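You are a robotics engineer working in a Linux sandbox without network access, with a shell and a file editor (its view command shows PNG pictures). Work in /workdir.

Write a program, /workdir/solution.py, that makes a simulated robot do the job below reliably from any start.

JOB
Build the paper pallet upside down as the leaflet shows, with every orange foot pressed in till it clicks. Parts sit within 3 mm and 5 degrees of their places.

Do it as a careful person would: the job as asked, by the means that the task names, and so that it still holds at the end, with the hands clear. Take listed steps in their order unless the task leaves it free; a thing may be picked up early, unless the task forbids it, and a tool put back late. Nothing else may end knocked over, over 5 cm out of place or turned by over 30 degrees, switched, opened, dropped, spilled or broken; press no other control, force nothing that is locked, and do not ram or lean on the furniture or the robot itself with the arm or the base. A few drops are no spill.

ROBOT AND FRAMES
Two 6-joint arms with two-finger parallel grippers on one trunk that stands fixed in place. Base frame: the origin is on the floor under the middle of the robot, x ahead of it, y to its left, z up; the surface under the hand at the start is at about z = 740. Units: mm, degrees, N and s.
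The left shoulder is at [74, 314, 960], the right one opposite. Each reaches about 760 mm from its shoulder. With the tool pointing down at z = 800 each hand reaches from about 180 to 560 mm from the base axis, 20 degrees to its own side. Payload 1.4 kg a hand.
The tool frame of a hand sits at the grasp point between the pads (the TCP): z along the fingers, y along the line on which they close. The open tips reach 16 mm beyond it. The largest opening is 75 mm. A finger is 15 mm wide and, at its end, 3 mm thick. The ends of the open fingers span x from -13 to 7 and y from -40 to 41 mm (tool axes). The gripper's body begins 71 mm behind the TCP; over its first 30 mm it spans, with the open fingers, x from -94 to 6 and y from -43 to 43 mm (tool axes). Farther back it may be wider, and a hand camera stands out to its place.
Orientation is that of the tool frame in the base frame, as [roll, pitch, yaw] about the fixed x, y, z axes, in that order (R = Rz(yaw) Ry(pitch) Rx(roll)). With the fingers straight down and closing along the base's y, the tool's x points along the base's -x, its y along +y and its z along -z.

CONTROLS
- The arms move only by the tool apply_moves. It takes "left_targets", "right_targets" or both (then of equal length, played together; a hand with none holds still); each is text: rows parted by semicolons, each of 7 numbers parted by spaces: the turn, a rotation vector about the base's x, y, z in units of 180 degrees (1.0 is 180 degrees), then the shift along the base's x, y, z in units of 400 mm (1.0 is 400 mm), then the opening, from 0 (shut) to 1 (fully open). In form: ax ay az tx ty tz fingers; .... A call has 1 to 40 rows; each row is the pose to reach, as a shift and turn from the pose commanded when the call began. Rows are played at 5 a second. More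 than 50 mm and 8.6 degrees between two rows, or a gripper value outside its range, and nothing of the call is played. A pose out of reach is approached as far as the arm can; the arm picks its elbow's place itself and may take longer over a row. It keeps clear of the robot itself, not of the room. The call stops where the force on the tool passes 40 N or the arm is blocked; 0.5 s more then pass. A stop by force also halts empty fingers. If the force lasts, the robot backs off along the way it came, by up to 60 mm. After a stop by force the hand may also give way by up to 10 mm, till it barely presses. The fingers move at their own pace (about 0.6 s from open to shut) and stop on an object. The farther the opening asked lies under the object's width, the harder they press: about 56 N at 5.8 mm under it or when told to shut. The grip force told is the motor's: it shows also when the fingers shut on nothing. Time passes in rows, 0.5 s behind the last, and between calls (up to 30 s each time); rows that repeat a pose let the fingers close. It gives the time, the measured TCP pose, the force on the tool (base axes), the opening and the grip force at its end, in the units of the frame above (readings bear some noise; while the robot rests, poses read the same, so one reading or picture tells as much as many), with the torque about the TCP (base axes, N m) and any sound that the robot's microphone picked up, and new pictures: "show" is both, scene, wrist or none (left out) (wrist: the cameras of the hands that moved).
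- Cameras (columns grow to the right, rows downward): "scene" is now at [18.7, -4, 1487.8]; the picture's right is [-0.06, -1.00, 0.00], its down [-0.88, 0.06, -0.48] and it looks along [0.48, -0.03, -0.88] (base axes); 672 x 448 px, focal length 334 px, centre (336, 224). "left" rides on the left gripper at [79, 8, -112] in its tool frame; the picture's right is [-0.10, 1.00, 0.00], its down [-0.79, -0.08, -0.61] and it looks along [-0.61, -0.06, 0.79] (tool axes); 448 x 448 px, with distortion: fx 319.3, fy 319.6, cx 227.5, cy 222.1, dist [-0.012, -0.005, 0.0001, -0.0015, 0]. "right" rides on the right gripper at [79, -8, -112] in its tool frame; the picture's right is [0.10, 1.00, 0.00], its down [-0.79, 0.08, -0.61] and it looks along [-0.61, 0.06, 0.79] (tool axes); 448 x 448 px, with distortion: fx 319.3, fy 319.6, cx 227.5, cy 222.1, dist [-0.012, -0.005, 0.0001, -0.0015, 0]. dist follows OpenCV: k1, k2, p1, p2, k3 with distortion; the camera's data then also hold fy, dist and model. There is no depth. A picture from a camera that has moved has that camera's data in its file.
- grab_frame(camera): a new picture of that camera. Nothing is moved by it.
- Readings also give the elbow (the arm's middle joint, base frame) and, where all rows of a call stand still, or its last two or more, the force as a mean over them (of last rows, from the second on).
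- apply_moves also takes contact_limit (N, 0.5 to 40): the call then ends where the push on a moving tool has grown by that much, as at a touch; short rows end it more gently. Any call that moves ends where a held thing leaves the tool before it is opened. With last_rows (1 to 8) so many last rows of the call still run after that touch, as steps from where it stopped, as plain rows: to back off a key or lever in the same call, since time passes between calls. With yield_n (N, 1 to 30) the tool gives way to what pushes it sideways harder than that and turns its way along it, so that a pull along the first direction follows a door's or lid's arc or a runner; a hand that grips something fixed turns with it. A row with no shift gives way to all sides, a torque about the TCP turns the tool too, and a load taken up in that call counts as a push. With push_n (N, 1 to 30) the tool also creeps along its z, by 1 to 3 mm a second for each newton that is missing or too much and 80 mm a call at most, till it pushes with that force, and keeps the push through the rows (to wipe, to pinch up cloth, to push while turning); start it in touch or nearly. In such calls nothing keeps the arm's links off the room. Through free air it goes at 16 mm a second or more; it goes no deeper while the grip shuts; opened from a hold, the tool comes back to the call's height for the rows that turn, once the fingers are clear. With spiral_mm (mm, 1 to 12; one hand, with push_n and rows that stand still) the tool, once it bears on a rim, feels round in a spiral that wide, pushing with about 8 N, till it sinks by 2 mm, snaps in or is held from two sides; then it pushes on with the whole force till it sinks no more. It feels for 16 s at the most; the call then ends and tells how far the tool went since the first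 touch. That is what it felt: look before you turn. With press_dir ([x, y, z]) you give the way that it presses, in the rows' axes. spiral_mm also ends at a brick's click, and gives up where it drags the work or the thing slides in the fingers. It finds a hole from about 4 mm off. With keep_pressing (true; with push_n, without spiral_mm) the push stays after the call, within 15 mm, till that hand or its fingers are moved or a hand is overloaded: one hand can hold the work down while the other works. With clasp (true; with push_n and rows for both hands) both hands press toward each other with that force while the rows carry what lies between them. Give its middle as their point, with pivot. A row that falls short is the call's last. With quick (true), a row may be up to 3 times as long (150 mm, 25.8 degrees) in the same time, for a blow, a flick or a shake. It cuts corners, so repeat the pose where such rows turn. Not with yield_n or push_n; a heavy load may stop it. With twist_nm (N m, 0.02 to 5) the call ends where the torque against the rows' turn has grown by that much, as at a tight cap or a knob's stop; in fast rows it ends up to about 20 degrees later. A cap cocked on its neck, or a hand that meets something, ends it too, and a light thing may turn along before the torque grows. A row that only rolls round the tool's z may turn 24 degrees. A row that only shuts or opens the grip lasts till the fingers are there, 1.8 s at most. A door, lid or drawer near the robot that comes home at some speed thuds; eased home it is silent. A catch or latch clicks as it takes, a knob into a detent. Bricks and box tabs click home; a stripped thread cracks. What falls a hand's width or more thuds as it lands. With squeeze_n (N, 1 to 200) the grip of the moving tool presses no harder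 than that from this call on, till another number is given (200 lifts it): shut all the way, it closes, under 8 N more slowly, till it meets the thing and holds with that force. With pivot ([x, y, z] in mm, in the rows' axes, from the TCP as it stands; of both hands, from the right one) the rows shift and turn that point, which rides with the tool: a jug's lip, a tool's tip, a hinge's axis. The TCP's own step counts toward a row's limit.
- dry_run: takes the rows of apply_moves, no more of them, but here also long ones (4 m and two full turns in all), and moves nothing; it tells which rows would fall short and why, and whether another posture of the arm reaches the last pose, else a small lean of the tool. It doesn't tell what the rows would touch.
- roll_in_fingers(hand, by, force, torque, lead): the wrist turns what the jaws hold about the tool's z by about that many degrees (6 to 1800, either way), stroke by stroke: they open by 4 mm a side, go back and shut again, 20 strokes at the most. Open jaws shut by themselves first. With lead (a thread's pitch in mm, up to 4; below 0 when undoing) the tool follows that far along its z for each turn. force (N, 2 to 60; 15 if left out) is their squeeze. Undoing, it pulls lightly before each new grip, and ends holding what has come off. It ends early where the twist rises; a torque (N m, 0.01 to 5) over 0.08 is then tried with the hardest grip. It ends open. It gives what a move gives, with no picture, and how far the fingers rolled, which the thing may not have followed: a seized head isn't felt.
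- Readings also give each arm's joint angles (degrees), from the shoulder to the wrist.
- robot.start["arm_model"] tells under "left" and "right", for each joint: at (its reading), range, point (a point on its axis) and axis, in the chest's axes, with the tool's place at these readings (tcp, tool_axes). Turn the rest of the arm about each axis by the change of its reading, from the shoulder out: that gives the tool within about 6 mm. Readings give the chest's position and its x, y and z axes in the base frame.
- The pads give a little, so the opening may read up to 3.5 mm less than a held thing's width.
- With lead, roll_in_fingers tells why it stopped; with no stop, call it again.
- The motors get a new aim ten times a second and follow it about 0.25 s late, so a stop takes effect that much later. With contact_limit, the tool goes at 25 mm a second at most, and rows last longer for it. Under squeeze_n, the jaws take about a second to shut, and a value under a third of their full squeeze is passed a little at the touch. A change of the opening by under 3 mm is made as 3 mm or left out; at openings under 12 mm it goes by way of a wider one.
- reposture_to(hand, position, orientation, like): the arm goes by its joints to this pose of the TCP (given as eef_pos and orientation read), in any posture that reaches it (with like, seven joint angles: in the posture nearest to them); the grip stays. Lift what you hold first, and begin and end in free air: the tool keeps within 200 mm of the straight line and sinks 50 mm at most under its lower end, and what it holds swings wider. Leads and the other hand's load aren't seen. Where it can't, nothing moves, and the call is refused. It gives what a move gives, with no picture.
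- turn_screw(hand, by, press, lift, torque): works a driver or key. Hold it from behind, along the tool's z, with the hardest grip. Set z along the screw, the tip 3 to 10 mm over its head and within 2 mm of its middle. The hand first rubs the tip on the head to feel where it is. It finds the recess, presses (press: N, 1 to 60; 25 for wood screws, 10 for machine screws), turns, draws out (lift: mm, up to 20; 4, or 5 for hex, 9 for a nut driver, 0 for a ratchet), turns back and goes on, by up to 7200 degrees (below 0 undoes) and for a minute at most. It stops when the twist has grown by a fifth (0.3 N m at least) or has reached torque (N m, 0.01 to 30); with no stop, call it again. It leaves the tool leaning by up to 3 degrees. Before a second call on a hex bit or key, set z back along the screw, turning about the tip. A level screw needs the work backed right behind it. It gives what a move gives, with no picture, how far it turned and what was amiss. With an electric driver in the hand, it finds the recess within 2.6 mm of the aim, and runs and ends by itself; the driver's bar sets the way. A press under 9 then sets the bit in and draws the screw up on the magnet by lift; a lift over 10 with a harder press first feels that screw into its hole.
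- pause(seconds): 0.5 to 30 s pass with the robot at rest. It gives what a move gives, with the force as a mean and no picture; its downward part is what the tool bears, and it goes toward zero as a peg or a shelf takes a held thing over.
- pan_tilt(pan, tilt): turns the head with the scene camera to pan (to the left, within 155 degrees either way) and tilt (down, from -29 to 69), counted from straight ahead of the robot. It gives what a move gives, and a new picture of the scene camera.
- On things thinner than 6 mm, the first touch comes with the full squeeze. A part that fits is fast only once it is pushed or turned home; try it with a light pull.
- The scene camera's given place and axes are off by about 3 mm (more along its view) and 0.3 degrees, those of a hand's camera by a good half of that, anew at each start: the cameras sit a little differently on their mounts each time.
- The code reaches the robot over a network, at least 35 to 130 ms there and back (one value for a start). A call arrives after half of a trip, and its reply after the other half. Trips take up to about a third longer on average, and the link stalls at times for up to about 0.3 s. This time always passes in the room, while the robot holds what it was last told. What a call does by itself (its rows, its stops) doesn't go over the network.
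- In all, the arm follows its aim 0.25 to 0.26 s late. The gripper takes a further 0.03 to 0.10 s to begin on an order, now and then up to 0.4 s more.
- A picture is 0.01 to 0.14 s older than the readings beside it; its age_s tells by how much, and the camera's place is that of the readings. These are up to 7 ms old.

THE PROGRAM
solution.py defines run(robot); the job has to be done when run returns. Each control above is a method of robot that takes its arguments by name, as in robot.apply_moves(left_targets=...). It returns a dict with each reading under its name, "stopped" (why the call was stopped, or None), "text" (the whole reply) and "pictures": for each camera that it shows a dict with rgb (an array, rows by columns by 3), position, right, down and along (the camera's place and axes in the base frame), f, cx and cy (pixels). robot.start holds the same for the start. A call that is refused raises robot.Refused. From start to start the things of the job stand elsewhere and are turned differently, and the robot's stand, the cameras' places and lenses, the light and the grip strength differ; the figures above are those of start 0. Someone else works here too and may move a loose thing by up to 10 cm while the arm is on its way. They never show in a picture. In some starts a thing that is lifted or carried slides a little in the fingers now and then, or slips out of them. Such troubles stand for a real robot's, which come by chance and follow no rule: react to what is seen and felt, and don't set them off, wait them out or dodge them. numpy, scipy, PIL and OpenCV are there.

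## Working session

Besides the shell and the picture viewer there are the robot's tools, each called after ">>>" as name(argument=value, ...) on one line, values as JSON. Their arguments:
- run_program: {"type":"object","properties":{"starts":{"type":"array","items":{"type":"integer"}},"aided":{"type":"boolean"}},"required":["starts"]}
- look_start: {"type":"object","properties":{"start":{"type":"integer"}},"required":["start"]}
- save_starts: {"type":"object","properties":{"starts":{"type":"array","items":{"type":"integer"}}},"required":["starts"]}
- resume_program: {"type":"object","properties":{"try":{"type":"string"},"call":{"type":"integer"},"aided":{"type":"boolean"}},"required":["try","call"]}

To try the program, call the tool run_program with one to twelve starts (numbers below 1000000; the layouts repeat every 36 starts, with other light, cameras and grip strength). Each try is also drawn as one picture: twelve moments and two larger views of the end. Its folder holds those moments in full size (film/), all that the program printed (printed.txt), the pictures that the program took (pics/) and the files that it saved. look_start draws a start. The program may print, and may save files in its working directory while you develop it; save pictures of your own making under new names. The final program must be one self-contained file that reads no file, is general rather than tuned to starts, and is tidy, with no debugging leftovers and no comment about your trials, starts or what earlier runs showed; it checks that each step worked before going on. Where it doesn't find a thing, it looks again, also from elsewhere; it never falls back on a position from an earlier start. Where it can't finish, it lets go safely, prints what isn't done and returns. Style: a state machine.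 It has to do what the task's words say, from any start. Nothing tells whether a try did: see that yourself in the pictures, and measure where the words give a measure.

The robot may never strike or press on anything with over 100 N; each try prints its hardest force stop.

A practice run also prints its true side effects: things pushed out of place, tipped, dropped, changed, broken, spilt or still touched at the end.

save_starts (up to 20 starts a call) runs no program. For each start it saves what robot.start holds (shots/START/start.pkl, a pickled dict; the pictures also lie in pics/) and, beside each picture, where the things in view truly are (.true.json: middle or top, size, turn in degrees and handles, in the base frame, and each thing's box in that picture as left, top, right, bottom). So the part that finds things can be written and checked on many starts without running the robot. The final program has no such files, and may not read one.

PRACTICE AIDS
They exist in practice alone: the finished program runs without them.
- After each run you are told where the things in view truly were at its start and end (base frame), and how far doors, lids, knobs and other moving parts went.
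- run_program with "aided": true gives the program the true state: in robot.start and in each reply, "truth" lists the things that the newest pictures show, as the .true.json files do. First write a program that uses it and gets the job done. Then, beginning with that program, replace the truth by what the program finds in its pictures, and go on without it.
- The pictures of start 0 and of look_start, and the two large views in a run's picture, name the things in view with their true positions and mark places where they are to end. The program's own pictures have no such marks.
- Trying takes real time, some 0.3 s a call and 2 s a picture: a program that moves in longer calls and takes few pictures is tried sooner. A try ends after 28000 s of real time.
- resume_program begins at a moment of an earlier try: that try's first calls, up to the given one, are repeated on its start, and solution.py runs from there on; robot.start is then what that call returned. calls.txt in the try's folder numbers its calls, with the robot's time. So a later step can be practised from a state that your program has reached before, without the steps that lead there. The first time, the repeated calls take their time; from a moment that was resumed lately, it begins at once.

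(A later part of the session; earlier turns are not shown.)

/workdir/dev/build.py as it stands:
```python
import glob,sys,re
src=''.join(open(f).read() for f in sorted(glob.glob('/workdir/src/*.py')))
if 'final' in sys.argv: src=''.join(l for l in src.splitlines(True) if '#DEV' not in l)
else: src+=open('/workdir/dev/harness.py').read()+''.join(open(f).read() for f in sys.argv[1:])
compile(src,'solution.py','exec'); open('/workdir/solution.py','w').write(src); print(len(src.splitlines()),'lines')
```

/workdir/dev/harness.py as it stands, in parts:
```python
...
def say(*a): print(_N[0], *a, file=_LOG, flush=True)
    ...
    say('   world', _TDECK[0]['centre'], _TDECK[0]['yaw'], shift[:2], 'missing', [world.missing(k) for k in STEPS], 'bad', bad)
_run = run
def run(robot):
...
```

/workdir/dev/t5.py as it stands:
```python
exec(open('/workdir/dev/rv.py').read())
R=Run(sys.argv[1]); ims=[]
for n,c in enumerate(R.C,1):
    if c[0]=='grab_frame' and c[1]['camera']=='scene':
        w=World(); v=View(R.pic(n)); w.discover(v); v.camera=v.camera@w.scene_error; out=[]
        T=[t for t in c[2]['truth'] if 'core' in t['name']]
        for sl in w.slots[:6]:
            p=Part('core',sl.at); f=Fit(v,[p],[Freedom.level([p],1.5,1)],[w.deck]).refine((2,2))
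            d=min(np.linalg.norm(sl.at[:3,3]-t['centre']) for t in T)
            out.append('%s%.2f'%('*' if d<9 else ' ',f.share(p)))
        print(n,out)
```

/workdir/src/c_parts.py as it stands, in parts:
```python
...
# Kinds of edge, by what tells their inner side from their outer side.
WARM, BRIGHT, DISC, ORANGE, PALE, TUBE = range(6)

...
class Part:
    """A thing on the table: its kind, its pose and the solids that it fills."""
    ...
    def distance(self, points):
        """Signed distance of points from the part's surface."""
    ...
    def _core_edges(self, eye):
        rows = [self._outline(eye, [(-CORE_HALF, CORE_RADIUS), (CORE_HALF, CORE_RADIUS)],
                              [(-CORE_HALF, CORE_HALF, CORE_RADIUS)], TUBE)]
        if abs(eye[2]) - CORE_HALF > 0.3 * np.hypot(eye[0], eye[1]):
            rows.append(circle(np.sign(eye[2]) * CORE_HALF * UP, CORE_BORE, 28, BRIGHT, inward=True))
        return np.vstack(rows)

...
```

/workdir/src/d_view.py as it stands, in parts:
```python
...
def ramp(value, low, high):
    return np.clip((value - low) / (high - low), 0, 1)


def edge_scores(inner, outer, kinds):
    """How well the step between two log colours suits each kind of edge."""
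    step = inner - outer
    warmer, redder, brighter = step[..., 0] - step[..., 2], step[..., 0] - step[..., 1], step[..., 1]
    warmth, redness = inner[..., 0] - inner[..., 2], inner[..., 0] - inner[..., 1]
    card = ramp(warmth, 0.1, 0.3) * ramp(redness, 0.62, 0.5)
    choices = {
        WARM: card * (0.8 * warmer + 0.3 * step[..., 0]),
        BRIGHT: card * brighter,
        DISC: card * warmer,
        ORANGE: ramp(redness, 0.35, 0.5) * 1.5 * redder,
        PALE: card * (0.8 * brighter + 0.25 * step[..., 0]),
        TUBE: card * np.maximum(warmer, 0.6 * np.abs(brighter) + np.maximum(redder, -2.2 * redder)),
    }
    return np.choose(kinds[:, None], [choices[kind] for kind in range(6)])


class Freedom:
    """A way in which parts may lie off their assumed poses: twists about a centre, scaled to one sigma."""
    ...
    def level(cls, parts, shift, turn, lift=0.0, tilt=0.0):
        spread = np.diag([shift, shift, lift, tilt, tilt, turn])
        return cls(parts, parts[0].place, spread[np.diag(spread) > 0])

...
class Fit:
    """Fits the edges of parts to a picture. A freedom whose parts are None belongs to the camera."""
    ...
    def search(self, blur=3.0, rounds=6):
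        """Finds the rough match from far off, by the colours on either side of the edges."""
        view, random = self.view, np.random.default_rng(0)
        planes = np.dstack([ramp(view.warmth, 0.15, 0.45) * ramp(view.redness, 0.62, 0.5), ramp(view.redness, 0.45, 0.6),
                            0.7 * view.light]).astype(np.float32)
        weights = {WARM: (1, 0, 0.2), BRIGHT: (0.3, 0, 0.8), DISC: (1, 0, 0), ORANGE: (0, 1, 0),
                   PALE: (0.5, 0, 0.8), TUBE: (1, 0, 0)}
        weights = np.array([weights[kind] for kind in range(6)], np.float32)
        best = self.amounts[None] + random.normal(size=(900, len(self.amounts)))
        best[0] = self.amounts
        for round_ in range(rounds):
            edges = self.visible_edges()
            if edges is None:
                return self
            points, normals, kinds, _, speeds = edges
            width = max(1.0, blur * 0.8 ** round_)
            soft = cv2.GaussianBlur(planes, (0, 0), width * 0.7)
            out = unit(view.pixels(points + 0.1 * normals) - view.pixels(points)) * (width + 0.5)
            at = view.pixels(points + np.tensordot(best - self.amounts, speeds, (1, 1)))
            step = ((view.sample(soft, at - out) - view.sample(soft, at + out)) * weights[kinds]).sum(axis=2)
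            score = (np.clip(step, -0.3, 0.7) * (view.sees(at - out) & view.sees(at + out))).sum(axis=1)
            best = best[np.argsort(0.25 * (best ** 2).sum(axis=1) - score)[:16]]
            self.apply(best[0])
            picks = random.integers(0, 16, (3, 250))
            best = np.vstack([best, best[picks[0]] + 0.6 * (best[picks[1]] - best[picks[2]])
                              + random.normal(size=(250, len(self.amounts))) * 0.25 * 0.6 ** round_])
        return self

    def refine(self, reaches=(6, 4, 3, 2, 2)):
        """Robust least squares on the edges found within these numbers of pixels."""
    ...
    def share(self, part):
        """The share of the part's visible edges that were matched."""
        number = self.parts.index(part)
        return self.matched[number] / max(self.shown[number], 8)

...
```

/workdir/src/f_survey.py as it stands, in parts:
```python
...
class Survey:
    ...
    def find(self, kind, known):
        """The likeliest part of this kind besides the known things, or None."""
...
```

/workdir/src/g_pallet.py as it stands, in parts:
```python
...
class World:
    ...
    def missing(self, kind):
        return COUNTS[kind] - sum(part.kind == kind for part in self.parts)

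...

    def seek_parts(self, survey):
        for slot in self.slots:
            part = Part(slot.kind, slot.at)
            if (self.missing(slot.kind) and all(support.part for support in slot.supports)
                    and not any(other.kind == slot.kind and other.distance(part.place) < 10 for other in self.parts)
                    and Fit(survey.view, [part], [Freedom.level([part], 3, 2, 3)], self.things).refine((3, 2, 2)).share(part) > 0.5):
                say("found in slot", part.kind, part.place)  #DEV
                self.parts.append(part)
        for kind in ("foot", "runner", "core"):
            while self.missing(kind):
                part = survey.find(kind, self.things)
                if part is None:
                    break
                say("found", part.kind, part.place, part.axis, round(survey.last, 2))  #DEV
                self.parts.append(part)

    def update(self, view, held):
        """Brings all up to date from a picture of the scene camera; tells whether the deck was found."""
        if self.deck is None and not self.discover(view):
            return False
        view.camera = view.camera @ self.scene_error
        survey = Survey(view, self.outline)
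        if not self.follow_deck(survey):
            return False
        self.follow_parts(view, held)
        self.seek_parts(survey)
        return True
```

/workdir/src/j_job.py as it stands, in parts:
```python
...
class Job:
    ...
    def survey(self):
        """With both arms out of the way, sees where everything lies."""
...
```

```bash
cd /workdir; grep -E "PLAN|peck|TROUBLE|PRESSED|CALL|tight|lost|found [cfr]|Error" runs/016_start6/log.txt | cut -c1-190 | head -150
```

```text
4 found foot [252.9 367.5 761. ] [-0.1 -1.   0.1] 0.95
4 found foot [368.1 211.8 761. ] [ 1.  -0.2  0.1] 0.95
4 found foot [408.1 317.3 761. ] [-1.   0.3  0.1] 0.96
4 found foot [601.  264.7 761. ] [-0.3 -0.9  0.1] 0.95
4 found foot [505.3 312.  761. ] [-0.5  0.9  0.1] 0.93
4 found foot [635.6 394.1 761. ] [-0.   1.   0.1] 0.92
4 found runner [ 412.7 -295.2  748. ] [0. 0. 1.] 0.92
4 found runner [ 450. -417.  748.] [0. 0. 1.] 0.91
4 found runner [ 384.7 -552.6  748. ] [0. 0. 1.] 0.93
4 found core [337.1 518.  770. ] [0. 0. 1.] 0.82
4 found core [328.  408.9 770. ] [0. 0. 1.] 0.82
4 found core [272. 250. 770.] [0. 0. 1.] 0.83
4 found core [537.7 438.9 770. ] [0. 0. 1.] 0.86
4 found core [591.4  51.  770. ] [0. 0. 1.] 0.82
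18 PLAN core right [271.6 -40.  774.7] -> [ 291.  -201.9  780. ] slot a16 l0 s0 k0 0.1
20 TROUBLE a core is not where it was
23 PLAN core right [271.4 -40.  774.7] -> [ 291.  -201.9  780. ] slot a16 l0 s0 k0 0.1
31 TROUBLE the fingers missed a core
34 lost core [264.2 -36.  777.2] False [47.5] [26.5]
34 PLAN core right [271.6 -40.1 774.7] -> [ 291.  -201.9  780. ] slot a16 l0 s0 k0 0.1
42 TROUBLE the fingers missed a core
45 lost core [264.1 -35.9 778.6] False [47.8] [22.1]
45 PLAN core right [271.6 -40.5 774.7] -> [ 291.  -201.9  780. ] slot a16 l0 s0 k0 0.1
47 TROUBLE a core is not where it was
50 PLAN core right [271.6 -39.8 774.7] -> [ 291.  -201.9  780. ] slot a16 l0 s0 k0 0.1
58 TROUBLE the fingers missed a core
61 lost core [263.9 -32.2 780.2] False [47.8] [25.7]
61 PLAN core right [271.5 -39.9 774.8] -> [ 291.  -201.9  780. ] slot a16 l0 s0 k0 0.1
69 TROUBLE the fingers missed a core
72 lost core [264.5 -34.2 778.5] False [48.1] [23.3]
72 PLAN core right [271.5 -40.2 774.7] -> [ 291.  -201.9  780. ] slot a16 l0 s0 k0 0.1
74 TROUBLE a core is not where it was
77 PLAN core right [271.4 -40.7 774.8] -> [ 291.  -201.9  780. ] slot a16 l0 s0 k0 0.1
79 TROUBLE a core is not where it was
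82 PLAN core right [271.5 -40.2 774.8] -> [ 291.  -201.9  780. ] slot a16 l0 s0 k0 0.1
84 TROUBLE a core is not where it was
87 PLAN core right [271.5 -40.1 774.8] -> [ 291.  -201.9  780. ] slot a16 l0 s0 k0 0.1
89 TROUBLE a core is not where it was
92 PLAN core right [271.4 -40.7 774.8] -> [ 291.  -201.9  780. ] slot a16 l0 s0 k0 0.1
100 TROUBLE the fingers missed a core
103 lost core [264.7 -34.7 779.3] False [47.8] [27.2]
103 PLAN core right [271.6 -40.3 774.7] -> [ 291.  -201.9  780. ] slot a16 l0 s0 k0 0.1
105 TROUBLE a core is not where it was
108 PLAN core right [271.5 -40.  774.7] -> [ 291.  -201.9  780. ] slot a16 l0 s0 k0 0.1
110 TROUBLE a core is not where it was
113 PLAN core right [271.5 -40.4 774.8] -> [ 291.  -201.9  780. ] slot a16 l0 s0 k0 0.1
115 TROUBLE a core is not where it was
118 PLAN core right [271.7 -40.3 774.8] -> [ 291.  -201.9  780. ] slot a16 l0 s0 k0 0.1
126 TROUBLE the fingers missed a core
129 lost core [263.8 -32.5 780.7] False [47.8] [23.1]
129 PLAN core right [271.5 -40.3 774.7] -> [ 291.  -201.9  780. ] slot a16 l0 s0 k0 0.1
131 TROUBLE a core is not where it was
134 PLAN core right [271.4 -40.2 774.7] -> [ 291.  -201.9  780. ] slot a16 l0 s0 k0 0.1
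136 TROUBLE a core is not where it was
139 PLAN core right [271.6 -40.  774.7] -> [ 291.  -201.9  780. ] slot a16 l0 s0 k0 0.1
147 TROUBLE the fingers missed a core
150 lost core [264.5 -33.1 779.5] False [47.8] [26.1]
150 PLAN core right [271.5 -40.4 774.7] -> [ 291.  -201.9  780. ] slot a16 l0 s0 k0 0.1
158 TROUBLE the fingers missed a core
161 lost core [264.3 -34.3 779.4] False [47.8] [25.]
161 PLAN core right [271.4 -40.5 774.8] -> [ 291.  -201.9  780. ] slot a16 l0 s0 k0 0.1
171 TROUBLE the fingers missed a core
174 lost core [264.4 -35.5 778.2] False [45.8] [24.9]
174 PLAN core right [271.6 -40.1 774.7] -> [ 291.  -201.9  780. ] slot a16 l0 s0 k0 0.1
176 TROUBLE a core is not where it was
179 PLAN core right [271.5 -40.4 774.7] -> [ 291.  -201.9  780. ] slot a16 l0 s0 k0 0.1
181 TROUBLE a core is not where it was
184 PLAN core right [271.6 -39.9 774.7] -> [ 291.  -201.9  780. ] slot a16 l0 s0 k0 0.1
192 TROUBLE the fingers missed a core
195 lost core [264.4 -33.4 778.1] False [47.1] [23.4]
195 PLAN core right [271.6 -40.1 774.7] -> [ 291.  -201.9  780. ] slot a16 l0 s0 k0 0.1
205 TROUBLE the fingers missed a core
208 lost core [263.9 -33.7 781.2] False [48.1] [25.6]
208 PLAN core right [271.5 -40.3 774.7] -> [ 291.  -201.9  780. ] slot a16 l0 s0 k0 0.1
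210 TROUBLE a core is not where it was
213 PLAN core right [271.5 -40.2 774.8] -> [ 291.  -201.9  780. ] slot a16 l0 s0 k0 0.1
215 TROUBLE a core is not where it was
218 PLAN core right [271.6 -40.3 774.8] -> [ 291.  -201.9  780. ] slot a16 l0 s0 k0 0.1
220 TROUBLE a core is not where it was
223 PLAN core right [271.6 -40.3 774.7] -> [ 291.  -201.9  780. ] slot a16 l0 s0 k0 0.1
225 TROUBLE a core is not where it was
228 PLAN core right [271.5 -40.3 774.7] -> [ 291.  -201.9  780. ] slot a16 l0 s0 k0 0.1
230 TROUBLE a core is not where it was
233 PLAN core right [271.4 -40.3 774.8] -> [ 291.  -201.9  780. ] slot a16 l0 s0 k0 0.1
235 TROUBLE a core is not where it was
```

```bash
cd /workdir; cat > dev/ed.py <<'E'
def sub(p,old,new,n=1):
    p='/workdir/'+p; s=open(p).read(); assert old in s,(p,old); open(p,'w').write(s.replace(old,new,n))
def between(p,a,b,new):
    p='/workdir/'+p; s=open(p).read(); i=s.index(a); j=s.index(b,i) if b else len(s); open(p,'w').write(s[:i]+new+s[j:])
E
python - <<'E'
exec(open('dev/ed.py').read())
between('src/g_pallet.py','    def seek_parts','    def update','''    def seek_parts(self, survey):
        """Looks for the missing parts: on the table and the deck, then in the slots."""
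        for kind in ("foot", "runner", "core"):
            while self.missing(kind):
                part = survey.find(kind, self.things)
                if part is None:
                    break
                say("found", part.kind, part.place, part.axis, round(survey.last, 2))  #DEV
                self.parts.append(part)
        for slot in self.slots:
            part = Part(slot.kind, slot.at)
            if (self.missing(slot.kind) and all(support.part for support in slot.supports)
                    and not any(other.kind == slot.kind and other.distance(part.place) < 10 for other in self.parts)
                    and Fit(survey.view, [part], [Freedom.level([part], 1, 1)], self.things).refine((2, 2)).share(part) > 0.5):
                say("found in slot", part.kind, part.place)  #DEV
                self.parts.append(part)

''')
sub('src/c_parts.py','WARM, BRIGHT, DISC, ORANGE, PALE, TUBE = range(6)','WARM, BRIGHT, DISC, ORANGE, PALE, TUBE, BORE = EDGE_KINDS = range(7)')
sub('src/c_parts.py','CORE_BORE, 28, BRIGHT,','CORE_BORE, 28, BORE,')
sub('src/d_view.py','''    }
    return np.choose(kinds[:, None], [choices[kind] for kind in range(6)])''','''        BORE: card * brighter * ramp(warmth - warmer, 0.0, 0.15),
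    }
    return np.choose(kinds[:, None], [choices[kind] for kind in EDGE_KINDS])''')
sub('src/d_view.py','TUBE: (1, 0, 0)}','TUBE: (1, 0, 0), BORE: (0, 0, 0.8)}')
sub('src/d_view.py','for kind in range(6)], np.float32)','for kind in EDGE_KINDS], np.float32)')
sub('dev/harness.py','_run = run','MOST_MISHAPS = 8\n_run = run')
E
python dev/t5.py runs/015_start6 | head -8; python dev/build.py; cat dev/s1.py; python dev/s1.py 2>&1 | tail -40 | cut -c1-200
```

```text
4 [' 0.19', ' 0.21', ' 0.11', ' 0.15', ' 0.10', ' 0.13']
37 [' 0.19', ' 0.21', ' 0.11', ' 0.14', ' 0.10', '*0.75']
59 [' 0.19', ' 0.19', ' 0.11', '*0.71', ' 0.10', '*0.73']
83 [' 0.16', ' 0.23', ' 0.11', '*0.74', ' 0.12', '*0.82']
111 [' 0.15', ' 0.19', ' 0.11', ' 0.34', ' 0.11', '*0.77']
132 [' 0.20', ' 0.25', ' 0.15', '*0.69', ' 0.11', '*0.74']
151 [' 0.20', ' 0.20', ' 0.15', '*0.71', '*0.62', '*0.75']
176 [' 0.14', ' 0.16', ' 0.15', '*0.75', '*0.66', '*0.70']
1977 lines
exec(open('/workdir/dev/lib.py').read()); import time
D=pickle.load(open('data/scenes.pkl','rb')); out={}; ims=[]
def draw(im,v,parts,sc):
    for p in parts:
        for h in p.hulls(): cv2.polylines(im,[cv2.convexHull(((v.pixels(h)+.5)*sc*8).astype(np.int32))],True,(0,255,0),1,cv2.LINE_AA,3)
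show=[int(a) for a in sys.argv[1:]]
for s in show or range(36):
    t0=time.time(); v=View(D[s]['pic']); S=Survey(v,table_outline(v)); lf=S.leaflet(); W=[lf] if lf else []; note=[]
    for k in COUNTS:
        for i in range(COUNTS[k]+(k!='deck')):
            p=S.find(k,W)
            if p is None:
                if i<COUNTS[k]: note.append('MISS '+k)
                break
            if i==COUNTS[k]: note.append('extra %s %s %.2f'%(k,p.place.round(),S.last)); break
            if S.last<.7: note.append('%s %.2f'%(k,S.last))
            W.append(p)
    E=[]
    for t in D[s]['truth']:
        k=t['name'][7:]; c=[p for p in W if p.kind==k]
        if c: E.append(min((p.place-t['centre'] for p in c),key=np.linalg.norm))
    E=np.array(E); m=np.median(E,0)
    print(s,'%.1fs'%(time.time()-t0),lf and (*lf.place[:2].round().tolist(),round(heading(lf.at[:3,0])),round(lf.solids[0][0][1])),m,'max %.1f'%np.linalg.norm(E-m,axis=1).max(),*note)
    out[s]=([(p.kind,p.at,p.solids) for p in W],table_outline(v))
    if show:
        im=cv2.resize(D[s]['pic']['rgb'][:,:,::-1],None,fx=2,fy=2,interpolation=cv2.INTER_CUBIC); draw(im,v,W,2); ims.append(im[100:700,150:1050])
if show:
    if len(ims)%2: ims.append(ims[0]*0)
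    cv2.imwrite('dev/a.png',np.vstack([np.hstack(ims[i:i+2]) for i in range(0,len(ims),2)]))
else: pickle.dump(out,open('data/worlds.pkl','wb'))
0 4.0s (775.0, -41.0, 6, 207) [ 8.12 -1.16  0.  ] max 4.2
1 2.1s (822.0, 5.0, -1, 228) [11.93  7.52  0.  ] max 12.1
2 3.4s (792.0, 114.0, -1, 225) [-0.02 -6.81  0.  ] max 2.7
3 3.5s (743.0, 95.0, -9, 223) [-1.58 -5.64  0.  ] max 31.3
4 2.2s (837.0, 82.0, -3, 226) [ 7.36 -2.21  0.  ] max 3.1
5 4.8s (732.0, 91.0, 1, 226) [5.51 3.24 0.  ] max 4.7
6 3.1s (753.0, 111.0, 5, 226) [-1.01  5.6   0.  ] max 4.2
7 4.5s (786.0, -76.0, 11, 219) [1.12 0.9  0.  ] max 3.5 extra foot [ 550. -730.  761.] 0.53
8 2.2s (876.0, 70.0, -2, 225) [3.25 5.81 0.  ] max 3.4
9 3.4s (731.0, 60.0, -4, 228) [ 9.1  -2.17  0.  ] max 4.5
10 3.2s (816.0, -5.0, 6, 224) [ 1.39 -1.05  0.  ] max 3.2
11 2.7s (781.0, 60.0, 1, 224) [-1.77  3.    0.  ] max 3.6
12 2.5s (767.0, 165.0, 0, 225) [1.56 2.55 0.  ] max 2.5
13 3.3s (828.0, 125.0, 1, 227) [4.06 5.24 0.  ] max 2.0
14 4.6s (833.0, 20.0, -3, 227) [3.41 5.29 0.  ] max 3.8
15 2.2s (776.0, 15.0, 2, 226) [ 2.47 -7.03  0.  ] max 3.9
16 2.4s (776.0, 50.0, -2, 228) [6.03 6.13 0.  ] max 8.8
17 2.3s (774.0, 151.0, 4, 223) [-1.28 -3.39  0.  ] max 2.5
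18 4.9s (824.0, -84.0, 12, 224) [-0.21 -1.43  0.  ] max 2.0
19 3.9s (829.0, 73.0, 4, 226) [ 0.99 -2.45  0.  ] max 6.0
20 4.6s (752.0, 19.0, 0, 227) [ 3.68 -6.61  0.  ] max 2.2
21 3.9s (739.0, 44.0, 2, 225) [4.96 2.06 0.  ] max 2.6
22 2.6s (770.0, 21.0, 1, 227) [ 6.46 -0.26  0.  ] max 23.7
23 2.0s (769.0, 30.0, 1, 222) [-3.86  6.16  0.  ] max 3.8
24 2.7s (751.0, 63.0, -1, 224) [3.07 4.55 0.  ] max 3.5
25 2.9s (724.0, 115.0, 3, 225) [-0.97  4.21  0.  ] max 2.1 extra core [ 160. -249.  762.] 0.52
26 4.1s (790.0, -73.0, 1, 226) [1.34 3.61 0.  ] max 5.9
27 3.7s (728.0, 49.0, -2, 224) [1.1  0.77 0.  ] max 4.4
28 2.6s (834.0, 162.0, -2, 226) [4.59 2.34 0.  ] max 7.9
29 3.9s (713.0, -81.0, 1, 228) [1.94 5.35 0.  ] max 9.3
30 2.1s (775.0, 77.0, 1, 225) [-1.43  1.53  0.  ] max 1.4
31 2.9s (789.0, 4.0, 1, 225) [2.28 1.61 0.  ] max 2.8
32 2.3s (843.0, 111.0, 1, 228) [ 5.5  -0.27  0.  ] max 6.6
33 2.2s (819.0, 84.0, 0, 225) [1.49 4.03 0.  ] max 5.2
34 2.2s (783.0, 122.0, 3, 227) [4.6  5.29 0.  ] max 4.6
35 2.8s (808.0, 201.0, -1, 225) [-5.26 -4.25  0.  ] max 6.3
```

>>> run_program(starts=[6,9], aided=true)

```text
start 6: the program ran to its end; ended at 491 s after 257 calls; force stops 0; side effects: none; picture: runs/017_start6/film.png
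truly, at the start (base frame, mm): pallet deck middle [395.0, -41.0, 750.0], turned -88.0 degrees; pallet core middle [275.0, 246.0, 770.0], turned -22.0 degrees; pallet core middle [332.0, 405.0, 770.0], turned -172.0 degrees; pallet core middle [342.0, 514.0, 770.0], turned 121.0 degrees; pallet core middle [594.0, 46.0, 770.0], turned 95.0 degrees; pallet core middle [446.0, 451.0, 770.0], turned -96.0 degrees; pallet core middle [542.0, 434.0, 770.0], turned 37.0 degrees; pallet runner middle [413.0, -300.0, 748.0], turned -89.0 degrees; pallet runner middle [450.0, -422.0, 748.0], turned -90.0 degrees; pallet runner middle [384.0, -558.0, 748.0], turned 102.0 degrees; pallet foot middle [369.0, 208.0, 761.0], turned -103.0 degrees; pallet foot middle [508.0, 307.0, 761.0], turned -144.0 degrees; pallet foot middle [411.0, 313.0, 761.0], turned -89.0 degrees; pallet foot middle [256.0, 364.0, 761.0], turned 21.0 degrees; pallet foot middle [604.0, 260.0, 761.0], turned 134.0 degrees; pallet foot middle [638.0, 387.0, 761.0], turned -58.0 degrees
truly, at the end (base frame, mm): pallet deck middle [364.0, -81.0, 750.0], turned -90.0 degrees; pallet core middle [253.0, 79.0, 780.0], turned 82.0 degrees; pallet core middle [475.0, -240.0, 780.0], turned 49.0 degrees; pallet core middle [297.0, -61.0, 790.0], turned 25.0 degrees; pallet core middle [594.0, 46.0, 770.0], turned 95.0 degrees; pallet core middle [472.0, 79.0, 780.0], turned -146.0 degrees; pallet core middle [476.0, -86.0, 785.0], turned -23.0 degrees; pallet runner middle [408.0, -310.0, 748.0], turned -90.0 degrees; pallet runner middle [450.0, -422.0, 748.0], turned -90.0 degrees; pallet runner middle [384.0, -558.0, 748.0], turned 102.0 degrees; pallet foot middle [369.0, 208.0, 761.0], turned -103.0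 degrees; pallet foot middle [508.0, 307.0, 761.0], turned -144.0 degrees; pallet foot middle [411.0, 313.0, 761.0], turned -89.0 degrees; pallet foot middle [256.0, 364.0, 761.0], turned 21.0 degrees; pallet foot middle [604.0, 260.0, 761.0], turned 134.0 degrees; pallet foot middle [638.0, 387.0, 761.0], turned -58.0 degrees
Trouble: a core does not sit in its place
Trouble: a core is not where it was let go
Trouble: a core does not sit in its place
Trouble: the deck is not where it was
Trouble: the deck is not where it was
Trouble: a core does not go in
Trouble: a core does not sit in its place
Trouble: a core does not sit in its place
Not done: 3 of the core parts not in place, 3 of the runner parts not in place, 6 of the foot parts not in place, 6 feet not clicked in
calls 257 robot s 491.0 real s 292 cpu 17

start 9: the program ran to its end; ended at 528 s after 272 calls; force stops 0; side effects: none; picture: runs/017_start9/film.png
truly, at the start (base frame, mm): pallet deck middle [375.0, -30.0, 750.0], turned -90.0 degrees; pallet core middle [273.0, 387.0, 770.0], turned -78.0 degrees; pallet core middle [203.0, 464.0, 770.0], turned -5.0 degrees; pallet core middle [590.0, 475.0, 770.0], turned -36.0 degrees; pallet core middle [210.0, 252.0, 770.0], turned 171.0 degrees; pallet core middle [421.0, 329.0, 770.0], turned -117.0 degrees; pallet core middle [586.0, 216.0, 770.0], turned 74.0 degrees; pallet runner middle [391.0, -289.0, 748.0], turned -86.0 degrees; pallet runner middle [371.0, -388.0, 748.0], turned -91.0 degrees; pallet runner middle [397.0, -535.0, 748.0], turned -120.0 degrees; pallet foot middle [293.0, 520.0, 761.0], turned -2.0 degrees; pallet foot middle [363.0, 439.0, 761.0], turned 118.0 degrees; pallet foot middle [328.0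, 285.0, 761.0], turned -6.0 degrees; pallet foot middle [461.0, 223.0, 761.0], turned -123.0 degrees; pallet foot middle [654.0, 364.0, 761.0], turned 11.0 degrees; pallet foot middle [530.0, 364.0, 761.0], turned 65.0 degrees
truly, at the end (base frame, mm): pallet deck middle [376.0, -31.0, 750.0], turned -90.0 degrees; pallet core middle [265.0, 129.0, 780.0], turned -93.0 degrees; pallet core middle [485.0, 130.0, 780.0], turned -126.0 degrees; pallet core middle [485.0, -31.0, 780.0], turned -99.0 degrees; pallet core middle [490.0, -190.0, 784.0], turned 86.0 degrees; pallet core middle [265.0, -30.0, 780.0], turned 3.0 degrees; pallet core middle [266.0, -190.0, 780.0], turned 15.0 degrees; pallet runner middle [391.0, -289.0, 748.0], turned -86.0 degrees; pallet runner middle [371.0, -388.0, 748.0], turned -91.0 degrees; pallet runner middle [397.0, -535.0, 748.0], turned -120.0 degrees; pallet foot middle [293.0, 520.0, 761.0], turned -2.0 degrees; pallet foot middle [363.0, 439.0, 761.0], turned 118.0 degrees; pallet foot middle [328.0, 285.0, 761.0], turned -6.0 degrees; pallet foot middle [461.0, 223.0, 761.0], turned -123.0 degrees; pallet foot middle [654.0, 364.0, 761.0], turned 11.0 degrees; pallet foot middle [530.0, 364.0, 761.0], turned 65.0 degrees
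Trouble: a core does not sit in its place
Trouble: a core does not sit in its place
Trouble: a core does not sit in its place
Trouble: a core does not sit in its place
Trouble: a core does not go in
Trouble: a core does not go in
Trouble: a core does not go in
Trouble: a core does not sit in its place
Not done: 2 of the core parts not in place, 3 of the runner parts not in place, 6 of the foot parts not in place, 6 feet not clicked in
calls 272 robot s 528.2 real s 310 cpu 21
```

```bash
cd /workdir; grep -E "PLAN|peck|TROUBLE|PRESSED|CALL|tight|lost|Error" runs/017_start6/log.txt | cut -c1-170 | head -130
```

```text
18 PLAN core left [271.9 249.8 770. ] -> [275.4 117.6 780. ] slot a16 l0 s0 k0 0.1
30    peck 0 miss [ 0.8  0.5  0.4  0.3 -0.   0.2] error [ 0.8  0.5  0.4  0.3 -0.1  0.2] [16.4 16.4] [0.5 0.5 0.6]
32    peck 1 miss [ 0.9  1.7 -0.2  0.7 -0.4 -0.1] error [ 1.4  2.   0.6  0.5 -0.1  0.1] [-3.2 -3.2] [0.6 1.4 4.7]
37 PLAN core left [327.9 408.8 770. ] -> [283.1 -42.2 780. ] slot a16 l-8 s0 k0 0.1
49    peck 0 miss [ 1.5 -0.2  1.  -0.  -0.2  0.6] error [-0.8 -1.   0.9  0.  -0.1  0.3] [17. 17.] [ 0.8 -0.2  1.9]
51    peck 1 miss [-0.4  4.   9.7  0.3  0.  -0.2] error [-1.2  3.  10.6  0.4 -0.1  0.1] [6.7 6.7] [0.5 1.1 7.5]
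54 TROUBLE a core does not sit in its place
57 PLAN core right [283.9 -47.2 782.8] -> [ 290.8 -202.   780. ] slot a16 l0 s0 k0 1.1
69    peck 0 miss [ 0.1  1.8  0.9  0.4 -0.2  0.1] error [-0.9  2.4  1.1  0.3 -0.   0.3] [16.9 16.9] [0.1 0.  1.7]
71    peck 1 miss [-0.9 -0.7  8.1 -0.3  0.3 -0.2] error [-1.6  1.   9.5 -0.2  0.1  0.1] [5.1 5.1] [-1.6  0.4 11.8]
74 TROUBLE a core is not where it was let go
77 PLAN core left [337.5 518.9 770. ] -> [283.1 -42.2 780. ] slot a16 l-8 s0 k0 0.1
89    peck 0 miss [ 6.   1.3 -0.2 -0.2 -0.4  0.7] error [ 1.6 -0.9 -0.1 -0.2 -0.3  0.1] [15.8 15.8] [1.2 1.1 2.2]
91    peck 1 miss [-1.4  2.3 10.   2.7  1.3  0.5] error [ 1.7 -0.3  9.6 -0.5 -0.6  0.7] [7.  6.9] [-0.8  1.   6.9]
93    peck 2 miss [-0.3  1.6  9.7  4.3  2.2  0.5] error [ 2.6 -1.4 10.3 -0.5 -0.4  0.7] [6.7 6.5] [-0.9  0.1  4.9]
96 TROUBLE a core does not sit in its place
99 PLAN core right [284.6 -48.2 782.2] -> [ 290.8 -202.   780. ] slot a16 l0 s0 k0 1.1
111 TROUBLE the deck is not where it was
124 PLAN core right [289.  -51.  777.5] -> [ 274.5 -227.1  780. ] slot a16 l0 s0 k0 2.1
136 TROUBLE the deck is not where it was
149 PLAN core right [295.4 -54.7 777.5] -> [ 253.6 -237.8  780. ] slot a16 l0 s0 k0 3.1
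161    peck 0 miss [ -1.3  -4.   26.4 -13.2   8.7   0.4] error [-1.   0.3 21.1 -0.3  0.7 -0.4] [42.4 40.1] [ 0.8  3.  25.8]
161 TROUBLE a core does not go in
172 PLAN core right [ 253.6 -238.2  780. ] -> [ 253.6 -237.8  780. ] slot a16 l0 s0 k0 0.1
184    peck 0 miss [ 2.8  0.1  0.7 -0.1 -0.2 -0.1] error [ 2.   0.1  0.5 -0.1 -0.1 -0. ] [16.7 16.7] [1.4 0.3 1.9]
186    peck 1 miss [ 0.9 -0.9 11.8 -4.5  4.8 -0.6] error [ 7.4  3.5  9.   0.6 -1.3 -0.6] [8.8 8.4] [1.7 1.4 6.2]
188    peck 2 miss [ -5.1  -4.7   8.7 -14.1  16.   -0.4] error [10.4  5.3  7.   0.8 -1.6 -0.7] [5.7 1.5] [-1.1  0.3 13.3]
191 TROUBLE a core does not sit in its place
194 PLAN core right [ 255.8 -236.   786. ] -> [ 473.6 -235.1  780. ] slot a16 l-16 s0 k0 1.2
206    peck 0 miss [-1.6  1.7  0.4  0.2  0.4 -0.2] error [-1.1  0.7  0.5  0.   0.1 -0.3] [16.4 16.3] [-0.5 -0.9  2.5]
208    peck 1 miss [ 0.1 -1.5 10.3 -1.9  5.2 -0.1] error [ 3.2  0.6 10.4 -0.1 -0.3 -0.4] [7.3 7. ] [-1.1  1.2  7.4]
210    peck 2 miss [ 1.4  0.4  4.9 -1.7  8.5  0.1] error [11.2  3.4  5.3  0.4 -2.1 -0.3] [1.9 1.3] [ 0.3 -0.5  4.6]
215 PLAN core left [442.1 454.9 770. ] -> [469.6  84.9 780. ] slot a16 l-16 s0 k0 0.2
227    peck 0 miss [ 3.4  6.3  1.2 -0.2 -0.2  1.2] error [ 1.1  1.9  0.5  0.1 -0.1  0.6] [17.2 17.2] [1.  0.7 0.9]
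229    peck 1 miss [ 0.6 -1.3  1.8 -0.   0.1 -0.2] error [1.6 1.3 2.4 0.  0.  0.4] [-1.2 -1.2] [-0.6 -0.2  4.4]
234 PLAN core left [539.2 438.7 770. ] -> [471.6 -75.1 780. ] slot a16 l-24 s0 k0 0.5
246    peck 0 miss [ 5.   4.8 -2.1  0.2 -0.2  0.8] error [ 0.9  1.1 -1.9  0.1 -0.1  0.3] [13.9 13.9] [1.3 0.7 1.8]
248    peck 1 miss [ 1.7  2.2 11.5  1.3  0.8  0.2] error [ 3.2  2.7  9.5  0.2 -0.1  0.5] [8.5 8.4] [ 1.2 -0.7  7.3]
250    peck 2 miss [-0.9  2.8 12.   1.2  1.1  0.4] error [ 2.4  4.5 10.  -0.4 -0.3  0.7] [9. 9.] [-0.1  0.3  4.5]
252    peck 3 miss [0.6 0.9 9.6 0.3 0.4 0.4] error [ 4.9  2.9  9.2 -0.8 -0.7  0.8] [6.6 6.6] [ 0.7 -0.1  4.6]
255 TROUBLE a core does not sit in its place
```

```bash
cd /workdir; awk '$1>=45 && $1<=57 || $1>=85 && $1<=111 || $1>=240' runs/017_start6/log.txt | cut -c1-170; python dev/ov.py runs/017_start6 47,49,51,54,69,71,74,87,89,91,93,96 1.0
```

```text
45       fit 0.97 [38.] [ 0.4 -0.7 -1.3  0.3  0.3 -0. ]
45    look f5/5 f65/68 f54/54 c96/97 c18/18 c33/34 [ 0.5 -0.   0.7 -0.  -0.2 -0. ]
45 == seat
47       fit 0.86 [33.2] [ 1.3  0.6  0.1 -0.2 -0.1  0. ]
47    look d59/62 [-0.3  0.2 -0.3  0.1 -0.  -0. ]
49       fit 0.77 [29.1] [-0.3 -0.2  0.3 -0.1  0.1 -0. ]
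49       fit 0.7 [28.8] [-2.1  3.2  6.7 -1.9 -0.9  0. ]
49    look d34/35 [ 2.3  1.1 -0.3  0.  -0.1  0.3]
49    peck 0 miss [ 1.5 -0.2  1.  -0.  -0.2  0.6] error [-0.8 -1.   0.9  0.  -0.1  0.3] [17. 17.] [ 0.8 -0.2  1.9]
49       truth [286.0, -45.0, 799.0] tilt 0 mine-truth [ 0.5 -1.5 -2. ] my tilt 0.2
51       fit 0.78 [28.2] [ 0.   0.2 -0.1 -0.1 -0.   0. ]
51       fit 0.73 [28.8] [-0.6  1.3  4.7 -3.2 -1.7  0. ]
51    look d17/17 [ 0.1  1.1 -0.7  0.1  0.  -0. ]
51    peck 1 miss [-0.4  4.   9.7  0.3  0.  -0.2] error [-1.2  3.  10.6  0.4 -0.1  0.1] [6.7 6.7] [0.5 1.1 7.5]
51       truth [284.0, -42.0, 790.0] tilt 0 mine-truth [ 0.7 -0.4 -3.3] my tilt 0.3
53 == check
54    look d53/54 [-1.  -0.6  0.   0.  -0.  -0.2]
54       fit 0.35 [42.1] [-0.8 -1.8  0.1  0.   0.   0. ]
54       fit 0.33 [42.4] [-0.8 -1.7  1.6 -2.7 -1.2 -0. ]
54       fit 0.92 [46.3] [ 1.2 -8.9  2.8 14.9  4.1 -0. ]
54       truth [285.0, -50.0, 785.0] tilt 15 mine-truth [ 1.  -1.3 -2.2] my tilt 15.5
54 TROUBLE a core does not sit in its place
54 == recover
55 == survey
57 deck 0.03699497316307543 0.9953917050691244
57    world [395.0, -41.0, 750.0] -88.0 [-2.   4.1] missing [0, 0, 0] bad []
57 == plan
57 PLAN core right [283.9 -47.2 782.8] -> [ 290.8 -202.   780. ] slot a16 l0 s0 k0 1.1
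57 == take
85       fit 0.85 [59.1] [ 1.3 -0.7 -1.1  0.1 -0.1 -0. ]
85    look c58/58 c80/81 [-0.1 -0.1  0.3 -0.  -0.  -0. ]
85 == seat
87       fit 0.84 [35.8] [ 1.7  0.7  0.2 -0.1  0.1  0. ]
87    look d57/62 [-2.5 -1.   0.4 -0.   0.1 -0.3]
89       fit 0.84 [33.4] [-0.   0.4  0.1 -0.1  0.2  0. ]
89    look d35/42 [ 3.8  1.7 -0.1  0.  -0.2  0.5]
89    peck 0 miss [ 6.   1.3 -0.2 -0.2 -0.4  0.7] error [ 1.6 -0.9 -0.1 -0.2 -0.3  0.1] [15.8 15.8] [1.2 1.1 2.2]
89       truth [291.0, -43.0, 797.0] tilt 0 mine-truth [-0.1 -1.9 -1.2] my tilt 0.5
91       fit 0.78 [31.4] [-0.6  0.3  0.2  3.1  1.6 -0. ]
91       fit 0.77 [31.4] [-0.6  0.3  0.2  3.2  1.7 -0. ]
91    look d15/16 [-1.7 -0.  -0.2  0.   0.1 -0.1]
91    peck 1 miss [-1.4  2.3 10.   2.7  1.3  0.5] error [ 1.7 -0.3  9.6 -0.5 -0.6  0.7] [7.  6.9] [-0.8  1.   6.9]
91       truth [284.0, -45.0, 789.0] tilt 3 mine-truth [ 0.4 -0.4 -2. ] my tilt 3.0
93       fit 0.78 [26.6] [ 0.3  0.2 -0.9  4.7  2.2 -0.1]
93       fit 0.78 [26.6] [ 0.3  0.2 -1.   5.   2.2 -0.1]
93    look d24/25 [-0.   0.1  1.8 -0.3  0.   0.2]
93    peck 2 miss [-0.3  1.6  9.7  4.3  2.2  0.5] error [ 2.6 -1.4 10.3 -0.5 -0.4  0.7] [6.7 6.5] [-0.9  0.1  4.9]
93       truth [285.0, -45.0, 788.0] tilt 6 mine-truth [ 1.  -1.9 -1.4] my tilt 4.8
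95 == check
96    look d56/67 [-0.8 -1.1  0.2 -0.1  0.  -0.2]
96       fit 0.27 [42.4] [-1.  -1.2  0.1  0.   0.   0. ]
96       fit 0.31 [42.7] [-0.9  0.   1.2  1.6 -1.2  0. ]
96       fit 0.86 [45.4] [ 0.6 -5.4  2.2 15.   3.3 -0. ]
96       truth [286.0, -50.0, 785.0] tilt 16 mine-truth [ 0.6 -2.4 -2.8] my tilt 15.3
96 TROUBLE a core does not sit in its place
96 == recover
97 == survey
99 deck 0.5430110618208914 0.9170506912442397
99    world [395.0, -41.0, 750.0] -88.0 [-2.   4.1] missing [1, 0, 0] bad []
99 == plan
99 PLAN core right [284.6 -48.2 782.2] -> [ 290.8 -202.   780. ] slot a16 l0 s0 k0 1.1
99 == take
101    look d49/49 c39/42 c56/63 [-0.8 -1.  -0.7 -0.2  0.2  0.1]
101    found [-0.8  3.1  0.   0.  -0.   0.2] gap 8.1
103    look d40/40 c45/46 c40/42 [-0.3 -0.4 -0.6 -0.1  0.1 -0.1]
104    approach [ 0.9 -0.8  1.1]
105    gripped 41.3
107       fit 0.81 [29.3] [-0.3  1.1 -0.5  1.   0.3  0. ]
107    look d62/70 f28/39 c19/20 [ 0.4 -1.   0.1 -0.1 -0.  -0. ]
107 == seat
109       fit 0.83 [32.] [-0.  -0.   0.2  0.4 -0.3 -0. ]
109    look d28/60 r11/11 [-0.3  1.2  0.2  0.2 -0.   0. ]
111       fit 0.3 [28.9] [-0.4 -0.4  3.  -1.1 -1.  -0. ]
111       fit 0.74 [28.6] [ -0.4   3.3   2.8 -11.6  -3.1  -0.8]
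111    look d9/47 r9/9 [-1.8 -2.8 -1.7 -0.4  0.4 -0.1]
111 TROUBLE the deck is not where it was
111 == recover
240    gripped 41.6
242       fit 0.8 [60.5] [ 0.2 -0.8 -1.1 -0.3  0.3 -0. ]
242    look f15/17 f43/44 [ 0.2  0.2  0.7  0.  -0.1  0. ]
242 == seat
244       fit 0.87 [49.] [ 1.   0.7 -0.1  0.1 -0.1  0. ]
244    look d59/69 r16/16 c36/41 [-1.8 -1.9  0.5 -0.1  0.  -0.3]
246       fit 0.91 [44.8] [ 0.1 -0.1  0.1  0.1 -0.  -0. ]
246    look d24/27 r7/7 c7/9 [ 3.4  3.2 -0.1  0.1 -0.1  0.5]
246    peck 0 miss [ 5.   4.8 -2.1  0.2 -0.2  0.8] error [ 0.9  1.1 -1.9  0.1 -0.1  0.3] [13.9 13.9] [1.3 0.7 1.8]
246       truth [478.0, -74.0, 795.0] tilt 0 mine-truth [ 0.9 -1.  -1.1] my tilt 0.3
248       fit 0.8 [40.6] [-0.   0.1 -0.   1.2  0.8 -0. ]
248    look d19/19 r7/7 [-1.2 -3.   0.2  0.   0.1 -0. ]
248    peck 1 miss [ 1.7  2.2 11.5  1.3  0.8  0.2] error [ 3.2  2.7  9.5  0.2 -0.1  0.5] [8.5 8.4] [ 1.2 -0.7  7.3]
248       truth [474.0, -76.0, 790.0] tilt 1 mine-truth [ 2.1 -2.2 -1.6] my tilt 1.5
250       fit 0.77 [34.2] [ 0.1 -0.3  0.1  1.7  1.4 -0. ]
250       fit 0.8 [34.2] [ 0.1 -0.3 -0.2  2.1  1.6 -0.1]
250    look d13/14 r8/8 c5/9 [-1.9 -0.7  2.4 -0.3 -0.  -0.1]
250    peck 2 miss [-0.9  2.8 12.   1.2  1.1  0.4] error [ 2.4  4.5 10.  -0.4 -0.3  0.7] [9. 9.] [-0.1  0.3  4.5]
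250       truth [473.0, -78.0, 789.0] tilt 2 mine-truth [0.7 0.6 0. ] my tilt 1.6
252       fit 0.89 [14.6] [-1.1  1.2 -1.5  1.1  1.1 -0. ]
252    look d13/15 r8/8 c7/12 [-1.3 -0.8  2.9 -0.4 -0.1  0. ]
252    peck 3 miss [0.6 0.9 9.6 0.3 0.4 0.4] error [ 4.9  2.9  9.2 -0.8 -0.7  0.8] [6.6 6.6] [ 0.7 -0.1  4.6]
252       truth [474.0, -79.0, 788.0] tilt 6 mine-truth [ 0.8  0.1 -1.4] my tilt 0.5
254 == check
255    look d31/35 r14/14 c5/6 c27/30 [-0.3 -0.7 -0.2 -0.1  0.  -0.1]
255       fit 0.16 [48.8] [-2.7 -1.   0.   0.   0.   0. ]
255       fit 0.41 [48.1] [ 0.7 -4.4 -4.3  9.7  0.4  0. ]
255       fit 0.93 [62.7] [ 3.  -8.2  2.8 17.8  7.1 -0. ]
255       truth [476.0, -86.0, 785.0] tilt 19 mine-truth [ 1.8 -1.1 -2.2] my tilt 19.1
255 TROUBLE a core does not sit in its place
255 == give_up
255 == finish
257    world [364.0, -81.0, 750.0] -90.0 [-2.4  4.5] missing [0, 0, 0] bad [('core', [300.0, -58.0, 777.0], ([297.0, -61.0, 790.0], 0))]
257 == report
```

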